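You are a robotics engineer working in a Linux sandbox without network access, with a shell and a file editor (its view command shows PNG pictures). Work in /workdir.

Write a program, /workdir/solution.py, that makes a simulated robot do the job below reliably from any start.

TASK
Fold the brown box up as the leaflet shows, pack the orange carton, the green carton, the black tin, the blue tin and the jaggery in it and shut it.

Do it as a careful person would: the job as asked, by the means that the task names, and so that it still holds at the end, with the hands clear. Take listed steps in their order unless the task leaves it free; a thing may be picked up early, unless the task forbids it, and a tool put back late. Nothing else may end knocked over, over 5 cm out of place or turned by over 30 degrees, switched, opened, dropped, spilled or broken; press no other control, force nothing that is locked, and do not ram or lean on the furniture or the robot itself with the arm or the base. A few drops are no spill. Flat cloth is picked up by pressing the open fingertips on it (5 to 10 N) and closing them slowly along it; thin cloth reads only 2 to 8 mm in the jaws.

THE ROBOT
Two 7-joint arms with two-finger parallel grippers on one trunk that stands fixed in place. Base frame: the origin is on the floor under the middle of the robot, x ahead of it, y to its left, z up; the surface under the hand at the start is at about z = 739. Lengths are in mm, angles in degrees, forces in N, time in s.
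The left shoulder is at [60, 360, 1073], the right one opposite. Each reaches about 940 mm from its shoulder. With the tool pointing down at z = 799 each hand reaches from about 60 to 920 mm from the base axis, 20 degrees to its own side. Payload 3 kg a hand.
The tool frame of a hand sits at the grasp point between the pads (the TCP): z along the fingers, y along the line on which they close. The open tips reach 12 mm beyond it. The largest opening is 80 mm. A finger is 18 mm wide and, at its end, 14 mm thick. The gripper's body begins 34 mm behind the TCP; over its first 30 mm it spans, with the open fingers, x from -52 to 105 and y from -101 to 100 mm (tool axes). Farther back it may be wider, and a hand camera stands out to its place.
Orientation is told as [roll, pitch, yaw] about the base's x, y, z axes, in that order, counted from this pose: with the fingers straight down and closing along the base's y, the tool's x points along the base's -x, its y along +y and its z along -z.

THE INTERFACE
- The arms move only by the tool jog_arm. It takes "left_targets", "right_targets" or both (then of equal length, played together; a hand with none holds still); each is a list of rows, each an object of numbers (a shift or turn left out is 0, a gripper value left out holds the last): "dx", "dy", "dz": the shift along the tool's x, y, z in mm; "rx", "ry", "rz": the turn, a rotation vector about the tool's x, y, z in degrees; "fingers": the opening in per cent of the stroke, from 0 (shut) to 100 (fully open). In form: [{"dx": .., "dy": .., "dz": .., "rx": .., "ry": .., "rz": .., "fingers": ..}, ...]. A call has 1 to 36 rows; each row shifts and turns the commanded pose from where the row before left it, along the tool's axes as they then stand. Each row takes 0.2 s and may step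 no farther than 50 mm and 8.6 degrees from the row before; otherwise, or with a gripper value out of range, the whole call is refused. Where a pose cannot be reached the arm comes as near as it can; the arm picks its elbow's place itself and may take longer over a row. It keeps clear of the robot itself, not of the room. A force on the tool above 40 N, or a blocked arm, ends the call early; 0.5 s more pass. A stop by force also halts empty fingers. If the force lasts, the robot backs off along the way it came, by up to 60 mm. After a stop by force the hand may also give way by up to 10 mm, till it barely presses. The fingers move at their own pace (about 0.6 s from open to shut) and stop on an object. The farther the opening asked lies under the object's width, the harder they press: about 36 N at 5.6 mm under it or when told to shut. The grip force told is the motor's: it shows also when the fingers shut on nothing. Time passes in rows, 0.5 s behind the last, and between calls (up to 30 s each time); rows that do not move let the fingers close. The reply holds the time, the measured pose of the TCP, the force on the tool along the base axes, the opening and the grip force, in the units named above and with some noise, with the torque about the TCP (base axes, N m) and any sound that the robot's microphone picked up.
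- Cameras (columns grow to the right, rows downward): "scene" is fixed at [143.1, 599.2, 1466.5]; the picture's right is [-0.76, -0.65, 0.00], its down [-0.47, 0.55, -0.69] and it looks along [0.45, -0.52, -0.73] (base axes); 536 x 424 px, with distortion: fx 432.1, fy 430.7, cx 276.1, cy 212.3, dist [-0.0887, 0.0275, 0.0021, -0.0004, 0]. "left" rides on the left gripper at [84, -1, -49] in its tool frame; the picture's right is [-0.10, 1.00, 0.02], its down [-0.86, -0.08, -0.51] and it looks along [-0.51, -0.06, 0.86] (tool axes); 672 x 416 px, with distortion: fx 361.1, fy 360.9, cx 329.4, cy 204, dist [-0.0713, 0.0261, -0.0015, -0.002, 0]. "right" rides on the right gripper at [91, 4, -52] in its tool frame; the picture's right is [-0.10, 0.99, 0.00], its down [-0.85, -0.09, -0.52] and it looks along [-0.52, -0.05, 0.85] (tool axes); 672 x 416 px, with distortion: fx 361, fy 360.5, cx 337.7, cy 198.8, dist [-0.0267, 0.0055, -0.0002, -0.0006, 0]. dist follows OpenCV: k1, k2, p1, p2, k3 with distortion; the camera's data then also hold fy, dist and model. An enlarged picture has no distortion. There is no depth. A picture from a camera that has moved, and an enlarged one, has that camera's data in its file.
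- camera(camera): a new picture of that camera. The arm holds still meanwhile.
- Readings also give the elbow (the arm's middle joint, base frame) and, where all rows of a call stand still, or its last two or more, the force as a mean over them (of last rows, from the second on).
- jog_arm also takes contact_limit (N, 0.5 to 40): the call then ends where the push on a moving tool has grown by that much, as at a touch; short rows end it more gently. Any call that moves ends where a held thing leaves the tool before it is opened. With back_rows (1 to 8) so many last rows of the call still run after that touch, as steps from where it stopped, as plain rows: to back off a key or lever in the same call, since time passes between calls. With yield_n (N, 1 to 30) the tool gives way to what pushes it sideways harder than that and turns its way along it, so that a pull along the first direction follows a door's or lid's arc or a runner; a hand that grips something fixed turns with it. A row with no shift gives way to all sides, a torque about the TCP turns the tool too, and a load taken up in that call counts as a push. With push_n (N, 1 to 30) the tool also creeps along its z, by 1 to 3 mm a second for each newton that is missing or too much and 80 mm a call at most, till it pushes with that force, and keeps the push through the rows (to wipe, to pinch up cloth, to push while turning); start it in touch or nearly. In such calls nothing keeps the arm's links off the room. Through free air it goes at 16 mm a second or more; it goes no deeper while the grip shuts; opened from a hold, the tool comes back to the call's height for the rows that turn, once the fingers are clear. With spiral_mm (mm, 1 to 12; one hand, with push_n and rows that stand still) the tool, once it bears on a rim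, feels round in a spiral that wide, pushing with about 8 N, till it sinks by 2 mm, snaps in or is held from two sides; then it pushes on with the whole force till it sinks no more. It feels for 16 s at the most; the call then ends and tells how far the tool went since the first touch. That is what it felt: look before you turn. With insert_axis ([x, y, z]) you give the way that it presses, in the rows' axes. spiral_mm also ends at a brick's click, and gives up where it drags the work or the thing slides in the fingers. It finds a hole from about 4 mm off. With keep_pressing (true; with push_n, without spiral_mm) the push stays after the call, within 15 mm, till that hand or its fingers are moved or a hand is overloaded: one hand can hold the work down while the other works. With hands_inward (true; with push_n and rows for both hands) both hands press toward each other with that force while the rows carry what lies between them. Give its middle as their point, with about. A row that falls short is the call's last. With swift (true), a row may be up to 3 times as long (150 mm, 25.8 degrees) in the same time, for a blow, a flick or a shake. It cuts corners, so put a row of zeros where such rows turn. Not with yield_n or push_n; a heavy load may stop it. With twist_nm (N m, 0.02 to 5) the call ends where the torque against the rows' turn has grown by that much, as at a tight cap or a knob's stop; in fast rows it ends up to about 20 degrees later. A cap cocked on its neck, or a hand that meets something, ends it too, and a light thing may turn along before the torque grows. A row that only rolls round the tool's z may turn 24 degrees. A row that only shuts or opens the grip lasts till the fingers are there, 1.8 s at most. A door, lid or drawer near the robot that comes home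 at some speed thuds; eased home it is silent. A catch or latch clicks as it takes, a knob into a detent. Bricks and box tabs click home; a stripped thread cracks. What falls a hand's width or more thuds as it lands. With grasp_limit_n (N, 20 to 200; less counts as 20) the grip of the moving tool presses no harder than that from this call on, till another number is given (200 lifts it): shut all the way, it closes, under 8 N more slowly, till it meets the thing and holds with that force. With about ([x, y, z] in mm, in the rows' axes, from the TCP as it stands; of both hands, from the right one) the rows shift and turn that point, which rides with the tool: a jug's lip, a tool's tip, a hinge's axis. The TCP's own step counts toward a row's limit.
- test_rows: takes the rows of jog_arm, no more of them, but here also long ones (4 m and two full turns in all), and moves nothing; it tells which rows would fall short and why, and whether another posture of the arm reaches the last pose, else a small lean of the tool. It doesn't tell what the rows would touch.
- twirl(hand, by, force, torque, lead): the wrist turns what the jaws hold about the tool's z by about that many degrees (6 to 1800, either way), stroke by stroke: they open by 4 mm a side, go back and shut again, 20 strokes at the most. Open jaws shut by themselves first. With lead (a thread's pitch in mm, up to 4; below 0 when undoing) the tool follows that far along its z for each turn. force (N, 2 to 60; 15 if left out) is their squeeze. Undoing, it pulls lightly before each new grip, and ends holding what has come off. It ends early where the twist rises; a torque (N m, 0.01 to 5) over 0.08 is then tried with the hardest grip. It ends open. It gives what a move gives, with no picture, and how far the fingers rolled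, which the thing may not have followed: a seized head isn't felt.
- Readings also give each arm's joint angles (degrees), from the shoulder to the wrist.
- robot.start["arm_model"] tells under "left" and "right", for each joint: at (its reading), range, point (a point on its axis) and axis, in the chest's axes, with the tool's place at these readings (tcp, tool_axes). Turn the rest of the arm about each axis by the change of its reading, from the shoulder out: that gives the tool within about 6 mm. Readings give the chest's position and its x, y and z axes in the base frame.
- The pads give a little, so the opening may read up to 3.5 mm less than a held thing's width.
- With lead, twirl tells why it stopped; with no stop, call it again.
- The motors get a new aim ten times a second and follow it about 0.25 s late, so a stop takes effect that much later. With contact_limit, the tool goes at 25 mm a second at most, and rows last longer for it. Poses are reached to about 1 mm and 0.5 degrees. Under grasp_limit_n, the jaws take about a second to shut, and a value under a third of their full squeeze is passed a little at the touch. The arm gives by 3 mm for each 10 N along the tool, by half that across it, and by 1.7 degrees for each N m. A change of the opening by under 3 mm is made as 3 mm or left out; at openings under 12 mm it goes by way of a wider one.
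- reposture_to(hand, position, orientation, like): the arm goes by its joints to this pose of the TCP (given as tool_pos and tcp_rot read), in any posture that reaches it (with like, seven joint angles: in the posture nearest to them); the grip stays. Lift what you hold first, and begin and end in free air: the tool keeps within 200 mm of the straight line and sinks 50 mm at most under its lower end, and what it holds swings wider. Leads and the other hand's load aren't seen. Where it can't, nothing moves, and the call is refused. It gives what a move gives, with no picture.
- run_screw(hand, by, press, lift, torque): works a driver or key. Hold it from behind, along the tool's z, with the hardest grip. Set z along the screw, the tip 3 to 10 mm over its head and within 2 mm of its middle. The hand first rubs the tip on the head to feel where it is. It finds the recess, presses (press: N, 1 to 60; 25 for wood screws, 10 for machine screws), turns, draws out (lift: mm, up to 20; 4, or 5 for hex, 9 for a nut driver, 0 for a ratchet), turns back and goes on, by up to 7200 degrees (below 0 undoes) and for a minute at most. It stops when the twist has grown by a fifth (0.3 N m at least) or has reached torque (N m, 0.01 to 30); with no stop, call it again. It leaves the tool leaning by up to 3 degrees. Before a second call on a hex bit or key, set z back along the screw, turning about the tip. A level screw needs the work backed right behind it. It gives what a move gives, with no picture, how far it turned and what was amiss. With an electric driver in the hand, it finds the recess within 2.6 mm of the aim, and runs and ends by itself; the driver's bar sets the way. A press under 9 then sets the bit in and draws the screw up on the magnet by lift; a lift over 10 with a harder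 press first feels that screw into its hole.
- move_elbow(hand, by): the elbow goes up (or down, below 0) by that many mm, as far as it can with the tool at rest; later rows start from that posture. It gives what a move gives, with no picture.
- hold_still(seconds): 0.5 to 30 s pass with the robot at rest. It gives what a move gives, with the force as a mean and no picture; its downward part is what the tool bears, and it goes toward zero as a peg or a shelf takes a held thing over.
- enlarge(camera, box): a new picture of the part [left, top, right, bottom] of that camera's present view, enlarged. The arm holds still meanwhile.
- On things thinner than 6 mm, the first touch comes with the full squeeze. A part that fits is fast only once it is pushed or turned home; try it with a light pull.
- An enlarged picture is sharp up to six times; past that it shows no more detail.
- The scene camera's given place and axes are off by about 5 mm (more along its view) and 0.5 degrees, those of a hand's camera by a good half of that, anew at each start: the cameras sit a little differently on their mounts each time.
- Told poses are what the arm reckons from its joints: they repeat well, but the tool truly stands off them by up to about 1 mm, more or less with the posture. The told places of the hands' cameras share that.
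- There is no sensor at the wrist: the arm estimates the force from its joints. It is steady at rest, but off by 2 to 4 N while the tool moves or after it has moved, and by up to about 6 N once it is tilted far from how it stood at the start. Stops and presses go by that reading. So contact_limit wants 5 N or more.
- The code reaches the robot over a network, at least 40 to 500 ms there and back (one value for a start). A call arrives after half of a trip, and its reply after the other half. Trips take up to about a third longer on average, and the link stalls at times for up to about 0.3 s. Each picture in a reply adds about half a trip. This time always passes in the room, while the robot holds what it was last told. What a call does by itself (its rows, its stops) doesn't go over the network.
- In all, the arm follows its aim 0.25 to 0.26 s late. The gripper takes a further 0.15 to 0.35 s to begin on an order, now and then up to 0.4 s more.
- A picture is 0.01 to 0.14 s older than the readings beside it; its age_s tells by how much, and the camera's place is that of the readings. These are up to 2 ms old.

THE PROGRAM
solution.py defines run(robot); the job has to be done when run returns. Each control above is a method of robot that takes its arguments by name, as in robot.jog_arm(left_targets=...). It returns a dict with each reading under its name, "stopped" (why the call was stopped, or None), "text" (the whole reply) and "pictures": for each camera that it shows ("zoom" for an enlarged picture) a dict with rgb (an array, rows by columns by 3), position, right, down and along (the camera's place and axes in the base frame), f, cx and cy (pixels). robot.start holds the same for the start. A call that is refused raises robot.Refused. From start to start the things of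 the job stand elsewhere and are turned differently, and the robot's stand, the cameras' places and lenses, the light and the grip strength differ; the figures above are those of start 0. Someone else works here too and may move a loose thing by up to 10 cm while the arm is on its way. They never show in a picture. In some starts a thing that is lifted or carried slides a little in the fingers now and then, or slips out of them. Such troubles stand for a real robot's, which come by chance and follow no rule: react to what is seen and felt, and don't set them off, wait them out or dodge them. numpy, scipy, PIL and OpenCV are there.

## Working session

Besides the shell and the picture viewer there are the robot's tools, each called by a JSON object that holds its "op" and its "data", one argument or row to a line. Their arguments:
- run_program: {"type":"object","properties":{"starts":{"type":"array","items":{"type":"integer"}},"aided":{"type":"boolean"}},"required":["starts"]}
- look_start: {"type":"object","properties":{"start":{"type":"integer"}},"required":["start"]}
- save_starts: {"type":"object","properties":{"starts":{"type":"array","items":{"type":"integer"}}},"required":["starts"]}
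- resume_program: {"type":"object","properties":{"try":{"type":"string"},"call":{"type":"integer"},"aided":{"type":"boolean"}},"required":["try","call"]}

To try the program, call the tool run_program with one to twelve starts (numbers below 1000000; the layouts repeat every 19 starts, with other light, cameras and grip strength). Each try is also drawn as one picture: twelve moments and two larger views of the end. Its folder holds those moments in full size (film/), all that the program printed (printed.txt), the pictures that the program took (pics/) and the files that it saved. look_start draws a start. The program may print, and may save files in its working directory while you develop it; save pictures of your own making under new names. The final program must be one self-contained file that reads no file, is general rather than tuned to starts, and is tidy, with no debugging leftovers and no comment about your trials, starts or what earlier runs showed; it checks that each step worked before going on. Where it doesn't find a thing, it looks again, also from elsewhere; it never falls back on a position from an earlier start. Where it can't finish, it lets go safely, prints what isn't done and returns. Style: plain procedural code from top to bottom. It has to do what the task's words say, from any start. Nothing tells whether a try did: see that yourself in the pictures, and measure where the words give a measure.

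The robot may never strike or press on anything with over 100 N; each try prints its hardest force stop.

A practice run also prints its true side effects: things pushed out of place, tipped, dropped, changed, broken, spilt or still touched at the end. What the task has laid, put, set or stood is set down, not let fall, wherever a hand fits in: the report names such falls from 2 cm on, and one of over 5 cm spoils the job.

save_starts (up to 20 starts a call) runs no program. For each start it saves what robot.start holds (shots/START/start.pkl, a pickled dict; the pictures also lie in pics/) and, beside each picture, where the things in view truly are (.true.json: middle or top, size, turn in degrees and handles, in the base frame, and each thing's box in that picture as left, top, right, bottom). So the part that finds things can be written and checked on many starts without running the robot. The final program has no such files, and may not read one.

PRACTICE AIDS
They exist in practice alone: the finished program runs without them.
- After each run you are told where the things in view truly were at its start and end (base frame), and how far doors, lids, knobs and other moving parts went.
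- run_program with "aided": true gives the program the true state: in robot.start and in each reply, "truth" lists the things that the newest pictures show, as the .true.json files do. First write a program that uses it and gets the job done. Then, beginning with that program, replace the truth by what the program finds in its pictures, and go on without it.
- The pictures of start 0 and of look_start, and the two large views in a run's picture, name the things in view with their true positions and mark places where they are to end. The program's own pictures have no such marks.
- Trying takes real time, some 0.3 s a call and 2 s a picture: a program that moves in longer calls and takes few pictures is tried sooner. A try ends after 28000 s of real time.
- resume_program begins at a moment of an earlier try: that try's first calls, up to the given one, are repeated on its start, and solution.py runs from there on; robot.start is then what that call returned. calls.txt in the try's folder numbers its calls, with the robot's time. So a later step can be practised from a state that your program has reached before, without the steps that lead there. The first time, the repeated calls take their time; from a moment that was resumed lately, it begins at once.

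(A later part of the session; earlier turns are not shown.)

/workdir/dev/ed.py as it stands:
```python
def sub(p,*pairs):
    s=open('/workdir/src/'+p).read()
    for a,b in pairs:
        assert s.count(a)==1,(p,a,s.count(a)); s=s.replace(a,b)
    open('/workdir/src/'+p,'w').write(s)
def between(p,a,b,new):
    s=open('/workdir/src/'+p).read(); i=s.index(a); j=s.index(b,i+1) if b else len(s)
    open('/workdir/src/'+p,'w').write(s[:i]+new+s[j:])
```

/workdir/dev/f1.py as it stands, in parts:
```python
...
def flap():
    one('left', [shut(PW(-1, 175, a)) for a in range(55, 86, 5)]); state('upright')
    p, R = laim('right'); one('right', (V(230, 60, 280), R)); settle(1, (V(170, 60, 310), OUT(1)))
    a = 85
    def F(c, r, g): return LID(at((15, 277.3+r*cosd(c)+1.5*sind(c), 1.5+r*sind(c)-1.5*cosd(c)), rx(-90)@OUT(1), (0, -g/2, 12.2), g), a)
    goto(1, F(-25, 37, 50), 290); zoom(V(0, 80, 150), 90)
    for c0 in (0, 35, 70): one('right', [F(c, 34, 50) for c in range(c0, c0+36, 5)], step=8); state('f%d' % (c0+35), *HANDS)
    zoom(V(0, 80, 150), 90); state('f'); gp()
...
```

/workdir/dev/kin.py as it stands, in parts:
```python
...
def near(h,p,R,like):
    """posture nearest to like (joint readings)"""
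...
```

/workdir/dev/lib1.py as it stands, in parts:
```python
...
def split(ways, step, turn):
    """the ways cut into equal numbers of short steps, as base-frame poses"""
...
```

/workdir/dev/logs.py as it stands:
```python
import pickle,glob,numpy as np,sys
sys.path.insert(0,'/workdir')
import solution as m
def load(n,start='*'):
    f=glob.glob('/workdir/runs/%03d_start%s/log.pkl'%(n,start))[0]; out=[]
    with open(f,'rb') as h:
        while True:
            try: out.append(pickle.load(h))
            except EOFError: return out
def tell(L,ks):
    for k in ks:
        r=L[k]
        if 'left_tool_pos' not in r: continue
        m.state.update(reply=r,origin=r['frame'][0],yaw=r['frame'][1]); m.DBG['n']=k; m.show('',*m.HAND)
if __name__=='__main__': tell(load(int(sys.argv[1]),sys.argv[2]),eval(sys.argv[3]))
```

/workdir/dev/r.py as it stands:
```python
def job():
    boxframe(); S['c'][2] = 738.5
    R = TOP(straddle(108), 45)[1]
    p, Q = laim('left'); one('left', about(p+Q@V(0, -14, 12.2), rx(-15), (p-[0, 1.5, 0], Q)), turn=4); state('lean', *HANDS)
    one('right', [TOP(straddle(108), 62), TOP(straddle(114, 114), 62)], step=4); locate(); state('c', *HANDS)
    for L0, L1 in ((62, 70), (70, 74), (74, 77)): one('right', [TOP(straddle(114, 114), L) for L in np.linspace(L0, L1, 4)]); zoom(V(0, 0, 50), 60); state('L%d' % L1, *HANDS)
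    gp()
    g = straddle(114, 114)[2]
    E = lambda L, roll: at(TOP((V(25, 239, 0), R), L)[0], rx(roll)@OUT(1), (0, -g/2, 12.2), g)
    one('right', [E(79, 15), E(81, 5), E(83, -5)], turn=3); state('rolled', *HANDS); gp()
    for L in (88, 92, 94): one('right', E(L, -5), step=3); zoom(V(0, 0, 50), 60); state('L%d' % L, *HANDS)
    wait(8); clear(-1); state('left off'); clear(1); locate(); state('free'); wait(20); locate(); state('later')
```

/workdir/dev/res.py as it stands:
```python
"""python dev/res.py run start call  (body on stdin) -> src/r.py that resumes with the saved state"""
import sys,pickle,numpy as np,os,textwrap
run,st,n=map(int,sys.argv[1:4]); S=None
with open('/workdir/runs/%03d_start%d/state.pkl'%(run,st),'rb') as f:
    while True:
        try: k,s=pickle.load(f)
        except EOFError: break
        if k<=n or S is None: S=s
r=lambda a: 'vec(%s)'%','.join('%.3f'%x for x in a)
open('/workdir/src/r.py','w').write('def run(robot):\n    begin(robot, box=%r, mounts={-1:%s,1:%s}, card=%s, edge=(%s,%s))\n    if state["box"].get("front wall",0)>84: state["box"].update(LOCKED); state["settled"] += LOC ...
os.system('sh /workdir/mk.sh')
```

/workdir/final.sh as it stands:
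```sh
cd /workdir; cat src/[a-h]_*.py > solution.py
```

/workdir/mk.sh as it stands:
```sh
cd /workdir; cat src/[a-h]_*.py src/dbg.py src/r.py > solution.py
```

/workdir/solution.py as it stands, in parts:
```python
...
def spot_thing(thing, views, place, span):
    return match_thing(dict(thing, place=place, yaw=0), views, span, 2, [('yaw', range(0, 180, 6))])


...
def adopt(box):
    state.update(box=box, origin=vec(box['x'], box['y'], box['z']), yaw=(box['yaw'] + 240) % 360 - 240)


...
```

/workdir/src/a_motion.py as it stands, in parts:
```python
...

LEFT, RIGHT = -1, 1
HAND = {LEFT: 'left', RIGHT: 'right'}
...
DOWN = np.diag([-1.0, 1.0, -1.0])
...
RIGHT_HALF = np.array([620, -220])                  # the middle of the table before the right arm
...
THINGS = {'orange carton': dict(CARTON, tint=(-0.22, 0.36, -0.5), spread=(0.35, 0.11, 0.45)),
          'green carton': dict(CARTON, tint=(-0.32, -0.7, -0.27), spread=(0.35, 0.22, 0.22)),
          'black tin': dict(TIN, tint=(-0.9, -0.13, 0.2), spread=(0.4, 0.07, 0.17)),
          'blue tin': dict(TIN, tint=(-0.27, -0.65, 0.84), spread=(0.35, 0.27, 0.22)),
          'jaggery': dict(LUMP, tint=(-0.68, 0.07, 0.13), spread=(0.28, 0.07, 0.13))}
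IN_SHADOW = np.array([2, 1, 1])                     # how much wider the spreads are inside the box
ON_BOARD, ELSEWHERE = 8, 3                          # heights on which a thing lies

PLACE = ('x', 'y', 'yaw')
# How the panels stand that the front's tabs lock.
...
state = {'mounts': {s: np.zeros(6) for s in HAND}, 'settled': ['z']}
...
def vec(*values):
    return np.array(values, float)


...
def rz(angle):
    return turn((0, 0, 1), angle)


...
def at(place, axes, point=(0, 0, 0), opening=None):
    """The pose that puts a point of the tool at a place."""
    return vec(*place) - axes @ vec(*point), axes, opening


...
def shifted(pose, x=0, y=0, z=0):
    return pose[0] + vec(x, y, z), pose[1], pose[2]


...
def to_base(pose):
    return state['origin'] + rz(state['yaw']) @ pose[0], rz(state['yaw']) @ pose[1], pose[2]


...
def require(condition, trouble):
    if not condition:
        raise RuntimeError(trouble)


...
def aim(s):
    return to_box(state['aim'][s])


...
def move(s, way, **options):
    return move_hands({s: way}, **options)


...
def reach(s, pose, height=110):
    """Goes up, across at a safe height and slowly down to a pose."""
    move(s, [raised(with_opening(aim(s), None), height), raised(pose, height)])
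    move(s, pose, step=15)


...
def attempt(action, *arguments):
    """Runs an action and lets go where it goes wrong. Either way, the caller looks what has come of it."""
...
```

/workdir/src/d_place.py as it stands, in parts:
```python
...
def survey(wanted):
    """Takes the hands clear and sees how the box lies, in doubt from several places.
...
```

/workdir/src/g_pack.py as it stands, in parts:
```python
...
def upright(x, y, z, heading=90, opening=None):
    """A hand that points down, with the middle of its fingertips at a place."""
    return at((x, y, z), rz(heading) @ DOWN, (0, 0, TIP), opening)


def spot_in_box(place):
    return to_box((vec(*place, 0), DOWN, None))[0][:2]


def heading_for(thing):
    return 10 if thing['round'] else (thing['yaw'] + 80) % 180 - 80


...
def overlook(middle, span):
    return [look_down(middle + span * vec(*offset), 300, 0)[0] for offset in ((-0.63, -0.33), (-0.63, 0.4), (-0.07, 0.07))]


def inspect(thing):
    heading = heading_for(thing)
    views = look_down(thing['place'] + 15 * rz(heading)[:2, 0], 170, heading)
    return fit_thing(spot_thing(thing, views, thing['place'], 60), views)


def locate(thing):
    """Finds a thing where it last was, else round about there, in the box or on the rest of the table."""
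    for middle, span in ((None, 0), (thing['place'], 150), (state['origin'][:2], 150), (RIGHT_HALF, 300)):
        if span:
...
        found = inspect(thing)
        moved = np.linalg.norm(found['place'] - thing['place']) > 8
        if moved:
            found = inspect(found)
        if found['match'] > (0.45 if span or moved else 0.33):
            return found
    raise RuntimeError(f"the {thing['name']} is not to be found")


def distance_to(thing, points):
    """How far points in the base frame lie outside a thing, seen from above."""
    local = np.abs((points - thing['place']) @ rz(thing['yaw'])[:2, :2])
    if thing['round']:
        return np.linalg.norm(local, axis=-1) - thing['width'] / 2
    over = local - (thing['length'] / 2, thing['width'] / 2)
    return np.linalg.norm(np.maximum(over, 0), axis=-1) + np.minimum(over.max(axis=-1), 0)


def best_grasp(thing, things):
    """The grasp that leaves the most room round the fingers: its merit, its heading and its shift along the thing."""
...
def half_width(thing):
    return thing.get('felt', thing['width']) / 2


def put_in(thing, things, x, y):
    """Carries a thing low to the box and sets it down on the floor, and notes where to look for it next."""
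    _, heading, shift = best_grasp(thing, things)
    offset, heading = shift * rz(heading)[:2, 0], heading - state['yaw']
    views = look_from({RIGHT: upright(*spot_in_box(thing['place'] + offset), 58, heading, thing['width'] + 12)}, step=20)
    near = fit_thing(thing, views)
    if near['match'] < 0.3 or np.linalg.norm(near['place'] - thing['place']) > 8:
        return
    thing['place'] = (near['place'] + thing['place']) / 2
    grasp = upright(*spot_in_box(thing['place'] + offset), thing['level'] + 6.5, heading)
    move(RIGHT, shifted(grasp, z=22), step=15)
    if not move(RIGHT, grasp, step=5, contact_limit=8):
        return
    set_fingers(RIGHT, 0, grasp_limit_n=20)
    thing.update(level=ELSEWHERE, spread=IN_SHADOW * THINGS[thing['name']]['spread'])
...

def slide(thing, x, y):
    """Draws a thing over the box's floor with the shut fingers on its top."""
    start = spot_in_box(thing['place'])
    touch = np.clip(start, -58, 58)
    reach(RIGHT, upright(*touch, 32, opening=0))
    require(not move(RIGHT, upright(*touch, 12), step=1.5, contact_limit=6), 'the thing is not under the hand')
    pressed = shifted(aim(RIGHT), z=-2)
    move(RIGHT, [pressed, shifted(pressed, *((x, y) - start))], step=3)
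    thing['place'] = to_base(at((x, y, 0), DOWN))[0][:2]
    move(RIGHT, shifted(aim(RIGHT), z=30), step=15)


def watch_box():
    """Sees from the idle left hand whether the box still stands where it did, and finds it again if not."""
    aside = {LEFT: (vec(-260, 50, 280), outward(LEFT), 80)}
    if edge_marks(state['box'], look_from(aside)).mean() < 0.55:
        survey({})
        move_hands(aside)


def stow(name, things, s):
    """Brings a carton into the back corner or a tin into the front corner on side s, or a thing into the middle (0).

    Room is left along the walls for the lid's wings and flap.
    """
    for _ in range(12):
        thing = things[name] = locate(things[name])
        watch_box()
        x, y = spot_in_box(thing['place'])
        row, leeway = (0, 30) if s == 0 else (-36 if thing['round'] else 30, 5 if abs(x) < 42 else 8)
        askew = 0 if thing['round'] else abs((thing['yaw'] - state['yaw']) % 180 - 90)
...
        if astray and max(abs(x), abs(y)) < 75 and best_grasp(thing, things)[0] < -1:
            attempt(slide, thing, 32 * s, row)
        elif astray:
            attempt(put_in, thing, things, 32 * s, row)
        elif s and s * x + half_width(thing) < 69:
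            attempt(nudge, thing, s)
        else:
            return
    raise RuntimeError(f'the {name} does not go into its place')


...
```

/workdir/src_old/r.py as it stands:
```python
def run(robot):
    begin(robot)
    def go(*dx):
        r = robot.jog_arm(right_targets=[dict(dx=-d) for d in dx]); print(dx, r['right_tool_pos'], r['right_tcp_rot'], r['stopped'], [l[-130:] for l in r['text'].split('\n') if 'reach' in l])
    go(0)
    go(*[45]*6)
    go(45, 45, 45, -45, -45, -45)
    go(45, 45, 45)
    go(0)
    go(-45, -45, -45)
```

View /tmp/m.png

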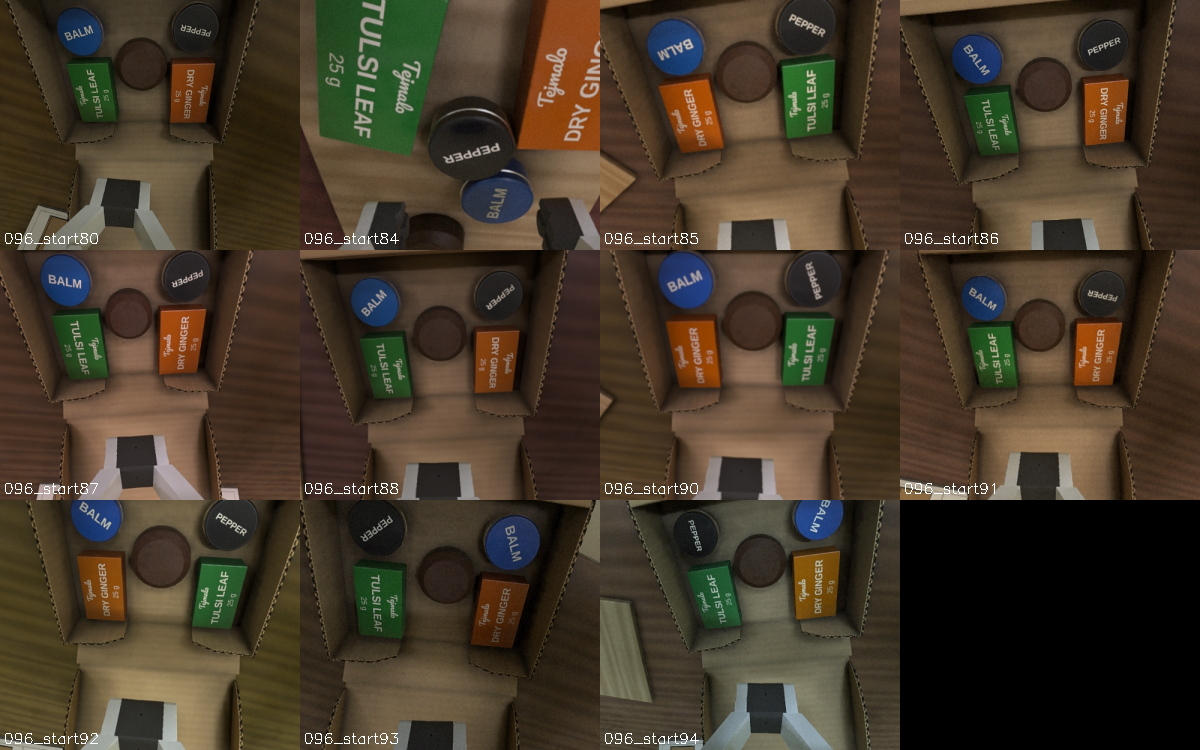

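```bash
cd /workdir; cp solution.py dev/final_096.py; cd dev; python - <<'E'
from ed import *
between('g_pack.py','def slide(thing, x, y):','def watch_box','''def slide(thing, goal):
    """Draws a thing to a place of the box's frame with the shut fingers on its top."""
    start = spot_in_box(thing['place'])
    touch = start - np.clip(start / 8, -6, 6)
    reach(RIGHT, upright(*touch, thing['level'] + 29, opening=0))
    require(not move(RIGHT, upright(*touch, thing['level'] + 9), step=1.5, contact_limit=6), 'the thing is not under the hand')
    pressed = shifted(aim(RIGHT), z=-2)
    move(RIGHT, [pressed, shifted(pressed, *(goal - start))], step=3)
    thing['place'] = to_base(at((*goal, 0), DOWN))[0][:2]
    move(RIGHT, shifted(aim(RIGHT), z=30), step=15)


def roomier_place(thing, things):
    places = [thing['place'] + 20 * rz(angle)[:2, 0] for angle in range(0, 360, 30)]
    return spot_in_box(max(places, key=lambda place: best_grasp(dict(thing, place=place), things)[0]))


''')
between('g_pack.py','def stow(name, things, s):',None,'''def advance(thing, things):
    """Takes a thing a step toward its place, or returns True where it lies there.

    The cartons go into the back corners and the tins into the front ones, with room along the walls for the lid's wings and flap.
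    """
    second = any(other.get('side') == LEFT and other['round'] == thing['round'] for other in things.values())
    s = thing.setdefault('side', RIGHT if second else LEFT)
    x, y = spot_in_box(thing['place'])
    row, leeway = (0, 30) if s == MIDDLE else (-36 if thing['round'] else 30, 5 if abs(x) < 42 else 8)
    askew = 0 if thing['round'] else abs((thing['yaw'] - state['yaw']) % 180 - 90)
    astray = abs(x) + half_width(thing) > 82 or abs(y - row) > leeway or askew > 20
    if astray and best_grasp(thing, things)[0] < -2:
        attempt(slide, thing, (32 * s, row) if in_box(thing) else roomier_place(thing, things))
    elif astray:
        attempt(put_in, thing, things, 32 * s, row)
    elif s != MIDDLE and s * x + half_width(thing) < 69:
        attempt(nudge, thing, s)
    else:
        return True
    return False


def stow(names, things):
    """Brings things to their places: first what is in the box already, then what has the most room round it."""
    def readiness(name):
        return 100 * in_box(things[name]) + best_grasp(things[name], things)[0] - tries[name]

    tries = dict.fromkeys(names, 0)
    while tries:
        name = max(tries, key=readiness)
        tries[name] += 1
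        require(tries[name] <= 12, f'the {name} does not go into its place')
        things[name] = locate(things[name])
        watch_box()
        if readiness(name) > max(map(readiness, tries)) - 4 and advance(things[name], things):
            del tries[name]


def pack():
    watch_box()
    views = overlook(RIGHT_HALF, 300)
    things = {name: spot_thing(dict(THINGS[name], name=name, level=ON_BOARD), views, RIGHT_HALF, 300) for name in THINGS}
    middle = np.median([thing['place'] for thing in things.values()], axis=0)
    things = {name: spot_thing(thing, views, middle, 190) for name, thing in things.items()}
    corners = [name for name in THINGS if name != 'jaggery']
    # The corners are gone over a second time while the fingers still have room in the middle.
    for names in (corners, corners, ['jaggery']):
        stow(names, things)


''')
sub('g_pack.py',('''def heading_for(thing):''','''def in_box(thing):
    return all(np.abs(spot_in_box(thing['place'])) < (90, 75))


def heading_for(thing):'''))
sub('a_motion.py',("LEFT, RIGHT = -1, 1","LEFT, MIDDLE, RIGHT = -1, 0, 1"),("spread=(0.28, 0.07, 0.13))}","spread=(0.28, 0.07, 0.13), side=MIDDLE)}"))
E
cd ..; sh final.sh; python dev/lint.py; python - <<'E'
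# how often is the best room at the start below the sliding threshold?
import json,glob,numpy as np,solution as m
m.adopt(dict(x=-900,y=0,z=0,yaw=0)); out=[]
for s in range(38):
    T={}
    for f in glob.glob('shots/%d/pics/*.true.json'%s):
        J=json.load(open(f))
        for v in J.values():
            if isinstance(v,list): T.update({t['name']:t for t in v if isinstance(t,dict)})
    if not all(n in T for n in m.THINGS): continue
    th={n:dict(m.THINGS[n],name=n,place=np.array(T[n]['centre'][:2]),yaw=T[n]['yaw'],width=T[n]['size'][1],length=T[n]['size'][0]) for n in m.THINGS}; lo=9
    while len(th)>1:
        n=max([n for n in th if n!='jaggery'],key=lambda n:m.best_grasp(th[n],th)[0]); lo=min(lo,m.best_grasp(th[n],th)[0]); del th[n]
    out.append((s,round(float(lo),1)))
print(out)
E
grep -n camera runs/096_start84/calls.txt | sed -n '36,56p' | tr '\n' ' '
```

```text
unused ['run']
undefined? s top
1458 lines, longest 146 blank runs 0
[(0, 7.6), (1, 7.6), (2, 7.6), (3, 7.6), (4, 7.7), (5, 7.8), (6, 7.6), (7, 7.6), (8, 7.9), (9, 7.7), (10, 7.8), (11, 7.7), (12, 7.9), (13, 7.6), (14, 7.7), (15, 7.9), (16, 7.7), (17, 7.6), (18, 7.8), (19, 7.6), (20, 7.6), (21, 7.6), (22, 7.6), (23, 7.7), (24, 7.8), (25, 7.6), (26, 7.6), (27, 7.9), (28, 7.7), (29, 7.8), (30, 7.7), (31, 7.9), (32, 7.6), (33, 7.7), (34, 7.9), (35, 7.7), (36, 7.6), (37, 7.8)]
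306:306 804.6 s camera 308:308 808.4 s camera 310:310 812.0 s camera 312:312 817.5 s camera 314:314 819.4 s camera 316:316 822.4 s camera 325:325 837.8 s camera 327:327 840.2 s camera 329:329 842.2 s camera 331:331 845.1 s camera 335:335 851.0 s camera 337:337 853.0 s camera 339:339 856.5 s camera 343:343 863.4 s camera 345:345 865.4 s camera 347:347 868.3 s camera 351:351 874.2 s camera 353:353 876.2 s camera 355:355 879.1 s camera 359:359 885.1 s camera 361:361 887.0 s camera 
```

```bash
cd /workdir; sh mk.sh; python dev/dry.py 2>&1 | tail -3 | cut -c1-200
```

```text
    with Pool(2) as p: print('\n'.join(p.map(go,eval(sys.argv[1]))))
                                                     ~~~~~~~~^^^
IndexError: list index out of range
```

{"op": "run_program", "data": {
  "starts": [84],
  "aided": true
}}

```text
start 84: the program ran to its end; ended at 1226 s after 542 calls; force stops 0; side effects: none; picture: runs/097_start84/film.png
truly, at the start (base frame, mm): brown box middle [629.0, 204.0, 747.0], turned -61.0 degrees; orange carton middle [533.0, -94.0, 764.0], turned -177.0 degrees; brown box inside top [630.0, 205.0, 749.0], turned -61.0 degrees; green carton middle [544.0, -178.0, 764.0], turned -9.0 degrees; black tin middle [625.0, -191.0, 764.0], turned -55.0 degrees; blue tin middle [614.0, -111.0, 764.0], turned -180.0 degrees; jaggery middle [682.0, -146.0, 764.0], turned 78.0 degrees; brown box left side middle [572.0, 306.0, 747.0], turned to 0.0 degrees (shut 90.0, open 0.0); brown box left back ear middle [663.0, 357.0, 747.0], turned to 0.0 degrees (shut 90.0, open 0.0); brown box left front ear middle [480.0, 255.0, 747.0], turned to -0.0 degrees (shut 90.0, open 0.0); brown box back wall middle [720.0, 255.0, 747.0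], turned to -0.0 degrees (shut 90.0, open 0.0); brown box front wall middle [537.0, 154.0, 747.0], turned to -0.0 degrees (shut 90.0, open 0.0); brown box wall top middle [513.0, 140.0, 747.0], turned to -0.0 degrees (shut 90.0, open 0.0); brown box left lid wing middle [757.0, 398.0, 747.0], turned to 0.0 degrees (shut 90.0, open 0.0); brown box inner wall middle [488.0, 126.0, 747.0], turned to -0.0 degrees (shut 90.0, open 0.0); brown box lid middle [806.0, 303.0, 747.0], turned to 0.0 degrees (shut 90.0, open 0.0)
truly, at the end (base frame, mm): brown box middle [502.0, 146.0, 747.0], turned -76.0 degrees; brown box inside top [503.0, 147.0, 749.0], turned -76.0 degrees; brown box right lid wing middle [527.0, 64.0, 778.0], turned to 93.3 degrees (shut 90.0, open 0.0); brown box left lid wing middle [484.0, 231.0, 778.0], turned to 92.8 degrees (shut 90.0, open 0.0); brown box right side middle [524.0, 58.0, 772.0], turned to 90.8 degrees (shut 90.0, open 0.0); brown box left side middle [479.0, 235.0, 772.0], turned to 90.7 degrees (shut 90.0, open 0.0); brown box lid middle [509.0, 148.0, 797.0], turned to 92.7 degrees (shut 90.0, open 0.0); brown box back wall middle [579.0, 166.0, 772.0], turned to 87.5 degrees (shut 90.0, open 0.0); brown box wall top middle [428.0, 127.0, 798.0], turned to 82.8 degrees (shut 90.0, open 0.0); brown box lid flap middle [436.0, 129.0, 776.0], turned to 87.0 degrees (shut 90.0, open 0.0); brown box inner wall middle [432.0, 128.0, 773.0], turned to 96.3 degrees (shut 90.0, open 0.0); brown box front wall middle [425.0, 127.0, 772.0], turned to 89.5 degrees (shut 90.0, open 0.0); remedy board middle [608.0, -131.0, 750.0], turned 95.0 degrees
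truly, parts that move: brown box left side turns from 90 (shut) to 0 (open) degrees: 0 at the start, 0 to 156 on the way, 90.7 at the end; brown box left back ear turns from 90 (shut) to 0 (open) degrees: 0 at the start, -62.9 to 159.2 on the way, 89.5 at the end; brown box left front ear turns from 90 (shut) to 0 (open) degrees: -0 at the start, -63 to 156.4 on the way, 89.6 at the end; brown box back wall turns from 90 (shut) to 0 (open) degrees: -0 at the start, -2 to 90.6 on the way, 87.5 at the end; brown box front wall turns from 90 (shut) to 0 (open) degrees: -0 at the start, -0.2 to 90.8 on the way, 89.5 at the end; brown box wall top turns from 90 (shut) to 0 (open) degrees: -0 at the start, -0.3 to 98.3 on the way, 82.8 at the end; brown box left lid wing turns from 90 (shut) to 0 (open) degrees: 0 at the start, -0.4 to 164.9 on the way, 92.8 at the end; brown box inner wall turns from 90 (shut) to 0 (open) degrees: -0 at the start, -0 to 109.3 on the way, 96.3 at the end
The box is folded, packed and shut.
```

```bash
cd /workdir; sed -n '/BW=/,$p' runs/097_start84/notes.txt | sed 's/\[w [^]]*\]//g' | cut -c1-330
```

```text
303 t800 box 504,152,-76 m0.89 err -0,1,0,0 BW=41 LW=92 RW=94 FL=47
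 313 bla (363,33) m0.64 e-1,-1,-1; 317 bla (363,34) m0.87 e0,-1,-1;  322 STOP in row 5 (right hand): the held thing left the tool; the commanded 
 326 blu (282,43) m0.70 e0,-1,0; 330 blu (282,43) m0.84 e0,-1,-1; 342 blu (33,-36) m0.58 e-0,-1,-1; 351 blu (55,-35) m0.59 e-0,-1,-1
 355 gre (329,-41) m0.69 e0,0,0; 359 gre (330,-42) m0.81 e0,-1,-1; 371 gre (-31,31) m0.60 e1,-1,0; 380 gre (-51,32) m0.60 e1,-1,0
 384 bla (268,-19) m0.69 e2,-1,0
 386 bla (267,-20) m0.64 e1,-0,0
 390 bla (271,-20) m0.92 e2,-4,2
 402 bla (-32,-41) m0.56 e-3,-2,2; 406 bla (-32,-38) m0.35 e0,-1,-1; 417 bla (-31,-35) m0.51 e-1,-1,-1; 426 bla (-54,-31) m0.44 e2,1,-1
 430 ora (210,-37) m0.74 e5,1,-1; 432 ora (210,-40) m0.76 e2,0,-1; 436 ora (211,-43) m0.89 e0,-1,-1;  444 STOP in row 6 (right hand): the force on the tool changed by as much as 
 448 ora (33,30) m0.77 e-0,-1,-1; 457 ora (55,30) m0.77 e0,-0,-1
 461 gre (-51,32) m0.59 e0,-1,-1
 465 bla (-54,-31) m0.46 e2,1,-1
 469 blu (55,-33) m0.62 e1,-0,-1
 473 ora (55,30) m0.77 e0,-0,-1
 477 jag (332,100) m0.95 e0,0,0; 481 jag (332,100) m0.97 e0,0,0; 493 jag (3,-1) m0.74 e0,-2,0;502 t1117 box 504,152,-76 m0.88 err 0,1,0,0 BW=41 LID=0
542 t1223 box 502,147,-76 m0.96 err 0,1,0,0 BW=87 FL=86 LID=93
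```

```bash
cd /workdir/dev; python - <<'E'
from ed import *
sub('g_pack.py',('''    tries = dict.fromkeys(names, 0)
    while tries:
        name = max(tries, key=readiness)
        tries[name] += 1
        require(tries[name] <= 12, f'the {name} does not go into its place')
        things[name] = locate(things[name])
        watch_box()
        if readiness(name) > max(map(readiness, tries)) - 4 and advance(things[name], things):
            del tries[name]
''','''    tries = dict.fromkeys(names, 0)
    while tries:
        name = max(tries, key=readiness)
        while name in tries:
            tries[name] += 1
            require(tries[name] <= 14, f'the {name} does not go into its place')
            things[name] = locate(things[name])
            if readiness(name) < max(map(readiness, tries)) - 5:
                break
            watch_box()
            if advance(things[name], things):
                del tries[name]
'''))
between('g_pack.py','def locate(thing):','def distance_to','''def locate(thing):
    """Finds a thing where it last was, else round about there, in the box or on the rest of the table."""
    finds = []
    for middle, span in ((None, 0), (thing['place'], 150), (state['origin'][:2], 150), (RIGHT_HALF, 300)):
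        if span:
            thing = spot_thing(thing, overlook(middle, span), middle, span)
        found = inspect(thing)
        moved = np.linalg.norm(found['place'] - thing['place']) > 8
        finds.append(inspect(found) if moved else found)
        if finds[-1]['match'] > (CLEAR_MATCH if span or moved else FAINT_MATCH):
            break
    found = max(finds, key=lambda find: find['match'])
    require(found['match'] > FAINT_MATCH, f"the {thing['name']} is not to be found")
    return found


''')
sub('g_pack.py',("near['match'] < 0.3 or","near['match'] < FAINT_MATCH or"))
sub('a_motion.py',("ON_BOARD, ELSEWHERE = 8, 3                          # heights on which a thing lies\n","ON_BOARD, ELSEWHERE = 8, 3                          # heights on which a thing lies\nFAINT_MATCH, CLEAR_MATCH = 0.3, 0.45\n"))
E
cd /workdir; sed -n 316,325p runs/096_start84/calls.txt | tr '\n' ';'; python dev/res.py 97 84 303 <<'E'
things = {n: dict(THINGS[n], name=n, place=vec(*p[:2]), level=ON_BOARD, yaw=p[2]) for n, p in {'black tin': (578, -132, 0), 'blue tin': (615, -111, 0), 'orange carton': (534, -90, 7), 'green carton': (544, -177, -9), 'jaggery': (682, -146, 0)}.items()}
survey({})
stow(['black tin'], things)
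# a carton with the jaggery against its side
things['green carton'] = locate(things['green carton']); things['jaggery'] = locate(things['jaggery'])
g = things['green carton']
slide(g, spot_in_box(things['jaggery']['place'] - 50 * rz(g['yaw'] % 180 - 180 * (g['yaw'] % 180 > 90))[:2, 1]))
stow(['green carton'], things)
E
```

```text
316 822.4 s camera;317 824.1 s jog_arm;318 826.0 s jog_arm;319 828.0 s jog_arm;320 830.3 s jog_arm;321 832.2 s jog_arm;322 833.9 s jog_arm;323 835.1 s jog_arm;324 837.4 s jog_arm;325 837.8 s camera;
```

{"op": "resume_program", "data": {
  "try": "096_start84",
  "call": 328,
  "aided": true
}}

```text
start 84: the program ran to its end; ended at 1000 s after 104 calls; force stops 0; side effects: none; picture: runs/098_start84/film.png
truly, at the start (base frame, mm): brown box middle [629.0, 204.0, 747.0], turned -61.0 degrees; orange carton middle [533.0, -94.0, 764.0], turned -177.0 degrees; brown box inside top [630.0, 205.0, 749.0], turned -61.0 degrees; green carton middle [544.0, -178.0, 764.0], turned -9.0 degrees; black tin middle [625.0, -191.0, 764.0], turned -55.0 degrees; blue tin middle [614.0, -111.0, 764.0], turned -180.0 degrees; jaggery middle [682.0, -146.0, 764.0], turned 78.0 degrees; brown box left side middle [572.0, 306.0, 747.0], turned to 0.0 degrees (shut 90.0, open 0.0); brown box left back ear middle [663.0, 357.0, 747.0], turned to 0.0 degrees (shut 90.0, open 0.0); brown box left front ear middle [480.0, 255.0, 747.0], turned to -0.0 degrees (shut 90.0, open 0.0); brown box back wall middle [720.0, 255.0, 747.0], turned to -0.0 degrees (shut 90.0, open 0.0); brown box front wall middle [537.0, 154.0, 747.0], turned to -0.0 degrees (shut 90.0, open 0.0); brown box wall top middle [513.0, 140.0, 747.0],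 turned to -0.0 degrees (shut 90.0, open 0.0); brown box left lid wing middle [757.0, 398.0, 747.0], turned to 0.0 degrees (shut 90.0, open 0.0); brown box inner wall middle [488.0, 126.0, 747.0], turned to -0.0 degrees (shut 90.0, open 0.0); brown box lid middle [806.0, 303.0, 747.0], turned to 0.0 degrees (shut 90.0, open 0.0)
truly, at the end (base frame, mm): brown box middle [502.0, 154.0, 747.0], turned -77.0 degrees; orange carton middle [532.0, -92.0, 764.0], turned -175.0 degrees; brown box inside top [503.0, 154.0, 749.0], turned -77.0 degrees; green carton middle [542.0, -186.0, 764.0], turned -18.0 degrees; black tin middle [578.0, -152.0, 764.0], turned -63.0 degrees; blue tin middle [614.0, -111.0, 764.0], turned -180.0 degrees; jaggery middle [682.0, -146.0, 764.0], turned 78.0 degrees; remedy board middle [608.0, -131.0, 750.0], turned 95.0 degrees; brown box right side middle [523.0, 65.0, 772.0], turned to 90.8 degrees (shut 90.0, open 0.0); brown box right back ear middle [588.0, 109.0, 772.0], turned to 93.9 degrees (shut 90.0, open 0.0); brown box left lid wing middle [639.0, 275.0, 846.0], turned to 93.0 degrees (shut 90.0, open 0.0); brown box right lid wing middle [679.0, 109.0, 845.0], turned to 97.1 degrees (shut 90.0, open 0.0); brown box left side middle [480.0, 242.0, 772.0], turned to 90.6 degrees (shut 90.0, open 0.0); brown box left back ear middle [559.0, 232.0, 772.0], turned to 93.8 degrees (shut 90.0, open 0.0); brown box wall top middle [428.0, 136.0, 798.0], turned to 82.6 degrees (shut 90.0, open 0.0); brown box inner wall middle [431.0, 137.0, 773.0], turned to 96.5 degrees (shut 90.0, open 0.0)
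truly, parts that move: brown box left side turns from 90 (shut) to 0 (open) degrees: 0 at the start, 0 to 155.1 on the way, 90.6 at the end; brown box left back ear turns from 90 (shut) to 0 (open) degrees: 0 at the start, -60.1 to 158.6 on the way, 93.8 at the end; brown box left front ear turns from 90 (shut) to 0 (open) degrees: -0 at the start, -60.2 to 156.5 on the way, 89.6 at the end; brown box back wall turns from 90 (shut) to 0 (open) degrees: -0 at the start, -2 to 75.1 on the way, 41.2 at the end; brown box front wall turns from 90 (shut) to 0 (open) degrees: -0 at the start, -0 to 90.6 on the way, 89.5 at the end; brown box wall top turns from 90 (shut) to 0 (open) degrees: -0 at the start, -0.2 to 98.3 on the way, 82.6 at the end; brown box left lid wing turns from 90 (shut) to 0 (open) degrees: 0 at the start, -0.1 to 162.8 on the way, 93 at the end; brown box inner wall turns from 90 (shut) to 0 (open) degrees: -0 at the start, -0 to 108.9 on the way, 96.5 at the end
FAILED the black tin does not go into its place
104 stop: l(-260.2,50.5,280.0)F(-1,-2,0)g79.6 r(315.0,2.9,70.1)F(0,1,1)g52.8 box(-0,0,1)y-0t0 RS=91 RW=97 LW=93 RBE=94 RFE=90 LS=91 LBE=94 WT=83 FL=48 IW=96 FW=90 BW=41 LFE=90
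```

```bash
cd /workdir; cat runs/098_start84/notes.txt | sed 's/\[w [^]]*\]//g; s/ in row.*as much as//' | cut -c1-330
```

```text
7 t852 box 502,154,-77 m0.88 err 0,-0,0,0
 9 bla (297,8) m0.49 e0,-1,0; 13 bla (296,9) m0.63 e1,0,-1;  15 STOP 
 17 bla (296,7) m0.50 e-0,-0,-1; 21 bla (296,8) m0.64 e0,-0,-1;  23 STOP 
 25 bla (296,7) m0.52 e-1,-0,-1; 29 bla (296,9) m0.63 e1,-0,-1;  31 STOP 
 33 bla (296,7) m0.56 e-1,-0,-1; 37 bla (295,9) m0.63 e1,0,-1;  39 STOP 
 41 bla (295,7) m0.51 e-1,0,-1;  46 STOP
 50 bla (315,3) m0.62 e0,0,0; 54 bla (305,9) m0.34 e3,11,-1; 56 bla (315,2) m0.61 e-1,0,-1; 60 bla (305,10) m0.36 e4,11,-1; 62 bla (315,3) m0.59 e0,0,-1; 66 bla (305,10) m0.36 e4,11,-1; 68 bla (315,3) m0.63 e0,0,0; 72 bla (305,9) m0.35 e3,11,-1; 74 bla (315,3) m0.64 e0,0,0; 78 bla (305,10) m0.36 e4,11,-1; 80 bla (315,2) m0.59 e-
```

```bash
cd /workdir; python - <<'E'
import glob,json,cv2,numpy as np, solution as m
F=sorted(glob.glob('runs/098_start84/pics/*_right.json'),key=lambda f:int(f.split('/')[-1].split('_')[0]))
N=[f for f in F if json.load(open(f))['position'][2]<900]; O=[f for f in F if 900<json.load(open(f))['position'][2]<1000]
cv2.imwrite('/tmp/m.png',cv2.resize(np.hstack([cv2.imread(f[:-4]+'png') for f in (N[0],O[-1],N[-1])]),None,fx=.5,fy=.5,interpolation=cv2.INTER_AREA))
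m.adopt(dict(x=502,y=154,z=0,yaw=-77))
th={n: dict(m.THINGS[n], name=n, place=m.vec(*p[:2]), yaw=p[2]) for n, p in {'black tin': (578, -132, 0), 'blue tin': (615, -111, 0), 'orange carton': (534, -90, 7), 'green carton': (544, -177, -9), 'jaggery': (682, -146, 0)}.items()}
for w in (40.5,42): print(m.best_grasp(dict(th['black tin'],width=w),th))
E
python dev/logs.py 98 84 "[14,15,22,23]"
```

```text
(np.float64(-2.1549583526686886), 70, 0)
(np.float64(-2.4954512274733593), 70, 0)
14 : l(-260.0,50.4,279.9)F(0,0,0)g79.6 r(296.2,8.2,48.4)F(2,1,2)g53.8
15 : l(-260.0,50.5,279.9)F(1,-1,1)g79.6 r(295.7,8.2,40.5)F(2,1,2)g53.8
22 : l(-259.9,50.4,279.9)F(1,-2,1)g79.6 r(297.0,7.8,48.2)F(1,1,0)g52.5
23 : l(-260.0,50.5,279.9)F(0,-1,1)g79.6 r(296.3,7.3,40.3)F(1,0,1)g52.5
```

View /tmp/m.png

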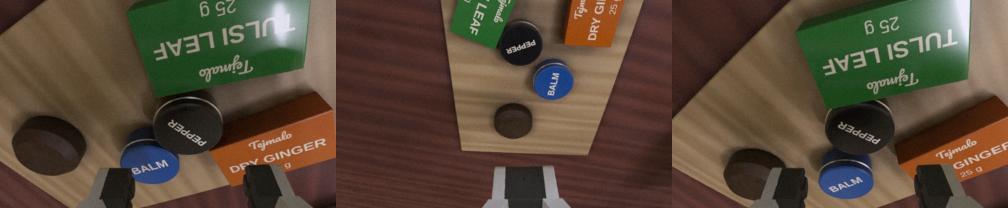

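```bash
cd /workdir/dev; python - <<'E'
from ed import *
sub('g_pack.py',('''    if near['match'] < FAINT_MATCH or np.linalg.norm(near['place'] - thing['place']) > 8:
        return
    thing['place'] = (near['place'] + thing['place']) / 2
''','''    if near['match'] > CLEAR_MATCH and np.linalg.norm(near['place'] - thing['place']) < 8:
        thing['place'] = (near['place'] + thing['place']) / 2
    elif np.linalg.norm(thing['place'] - thing.pop('doubted_at', 0)) > 5:
        # The thing has been moved, or a neighbour hides it from this low: another look from above tells which.
        thing['doubted_at'] = thing['place']
        return
'''),("best_grasp(thing, things)[0] < -2:","best_grasp(thing, things)[0] < 0:"))
E
cd /workdir; sh mk.sh
```

```text
(no output)
```

{"op": "resume_program", "data": {
  "try": "096_start84",
  "call": 328,
  "aided": true
}}

```text
start 84: the program ran to its end; ended at 1021 s after 103 calls; force stops 0; side effects: none; picture: runs/099_start84/film.png
truly, at the start (base frame, mm): brown box middle [629.0, 204.0, 747.0], turned -61.0 degrees; orange carton middle [533.0, -94.0, 764.0], turned -177.0 degrees; brown box inside top [630.0, 205.0, 749.0], turned -61.0 degrees; green carton middle [544.0, -178.0, 764.0], turned -9.0 degrees; black tin middle [625.0, -191.0, 764.0], turned -55.0 degrees; blue tin middle [614.0, -111.0, 764.0], turned -180.0 degrees; jaggery middle [682.0, -146.0, 764.0], turned 78.0 degrees; brown box left side middle [572.0, 306.0, 747.0], turned to 0.0 degrees (shut 90.0, open 0.0); brown box left back ear middle [663.0, 357.0, 747.0], turned to 0.0 degrees (shut 90.0, open 0.0); brown box left front ear middle [480.0, 255.0, 747.0], turned to -0.0 degrees (shut 90.0, open 0.0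); brown box back wall middle [720.0, 255.0, 747.0], turned to -0.0 degrees (shut 90.0, open 0.0); brown box front wall middle [537.0, 154.0, 747.0], turned to -0.0 degrees (shut 90.0, open 0.0); brown box wall top middle [513.0, 140.0, 747.0], turned to -0.0 degrees (shut 90.0, open 0.0); brown box left lid wing middle [757.0, 398.0, 747.0], turned to 0.0 degrees (shut 90.0, open 0.0); brown box inner wall middle [488.0, 126.0, 747.0], turned to -0.0 degrees (shut 90.0, open 0.0); brown box lid middle [806.0, 303.0, 747.0], turned to 0.0 degrees (shut 90.0, open 0.0)
truly, at the end (base frame, mm): brown box middle [501.0, 155.0, 747.0], turned -77.0 degrees; orange carton middle [533.0, -92.0, 764.0], turned -175.0 degrees; brown box inside top [503.0, 155.0, 749.0], turned -77.0 degrees; green carton middle [519.0, 212.0, 759.0], turned 14.0 degrees; black tin middle [456.0, 199.0, 759.0], turned -115.0 degrees; blue tin middle [614.0, -111.0, 764.0], turned -180.0 degrees; jaggery middle [682.0, -146.0, 764.0], turned 78.0 degrees; brown box left lid wing middle [640.0, 276.0, 845.0], turned to 93.0 degrees (shut 90.0, open 0.0); brown box left back ear middle [559.0, 233.0, 772.0], turned to 93.8 degrees (shut 90.0, open 0.0); brown box left side middle [480.0, 244.0, 772.0], turned to 90.6 degrees (shut 90.0, open 0.0); brown box lid middle [669.0, 194.0, 829.0], turned to 0.0 degrees (shut 90.0, open 0.0); brown box back wall middle [597.0, 177.0, 764.0], turned to 41.0 degrees (shut 90.0, open 0.0); brown box wall top middle [427.0, 137.0, 798.0], turned to 82.6 degrees (shut 90.0, open 0.0); brown box right back ear middle [588.0, 110.0, 772.0], turned to 93.9 degrees (shut 90.0, open 0.0); brown box inner wall middle [431.0, 138.0, 773.0], turned to 96.5 degrees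 (shut 90.0, open 0.0); brown box lid flap middle [724.0, 207.0, 898.0], turned to 48.2 degrees (shut 90.0, open 0.0)
truly, parts that move: brown box left side turns from 90 (shut) to 0 (open) degrees: 0 at the start, 0 to 90.6 on the way, 90.6 at the end; brown box left back ear turns from 90 (shut) to 0 (open) degrees: 0 at the start, 0 to 93.8 on the way, 93.8 at the end; brown box left front ear turns from 90 (shut) to 0 (open) degrees: -0 at the start, -0 to 89.6 on the way, 89.6 at the end; brown box back wall turns from 90 (shut) to 0 (open) degrees: -0 at the start, -0 to 41.2 on the way, 41 at the end; brown box front wall turns from 90 (shut) to 0 (open) degrees: -0 at the start, -0 to 89.5 on the way, 89.5 at the end; brown box wall top turns from 90 (shut) to 0 (open) degrees: -0 at the start, -0 to 82.6 on the way, 82.6 at the end; brown box left lid wing turns from 90 (shut) to 0 (open) degrees: 0 at the start, 0 to 93 on the way, 93 at the end; brown box inner wall turns from 90 (shut) to 0 (open) degrees: -0 at the start, -0 to 96.5 on the way, 96.5 at the end
```

```bash
cd /workdir; cat runs/099_start84/notes.txt | sed 's/\[w [^]]*\]//g; s/ in row.*as much as//' | cut -c1-330
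```

```text
7 t853 box 502,154,-77 m0.89 err -0,-0,0,0
 9 bla (295,7) m0.53 e-1,0,-1;  14 STOP 
 18 bla (314,4) m0.59 e1,-0,-1; 22 bla (304,10) m0.32 e4,11,-1; 24 bla (314,3) m0.61 e0,-0,0; 28 bla (305,11) m0.35 e5,11,-1; 40 bla (-33,-40) m0.54 e-5,-1,5; 49 bla (-54,-38) m0.52 e-4,-2,5
 53 gre (339,-40) m0.69 e-1,0,-1; 55 gre (339,-40) m0.69 e-1,0,0; 57 jag (333,106) m0.95 e0,0,0;  60 STOP 
 65 gre (376,80) m0.71 e1,-1,0;  70 STOP 
 74 gre (371,60) m0.70 e1,-1,-1; 78 gre (371,60) m0.84 e1,-1,-1; 90 gre (-32,32) m0.70 e2,0,-1; 92 gre (-32,30) m0.61 e0,0,-1; 101 gre (-53,30) m0.63 e0,0,-1
```

```bash
cd /workdir; : > src/r.py; sh final.sh; python dev/lint.py; cp solution.py dev/final_100.py
```

```text
unused ['run']
undefined? s top
1467 lines, longest 146 blank runs 0
```

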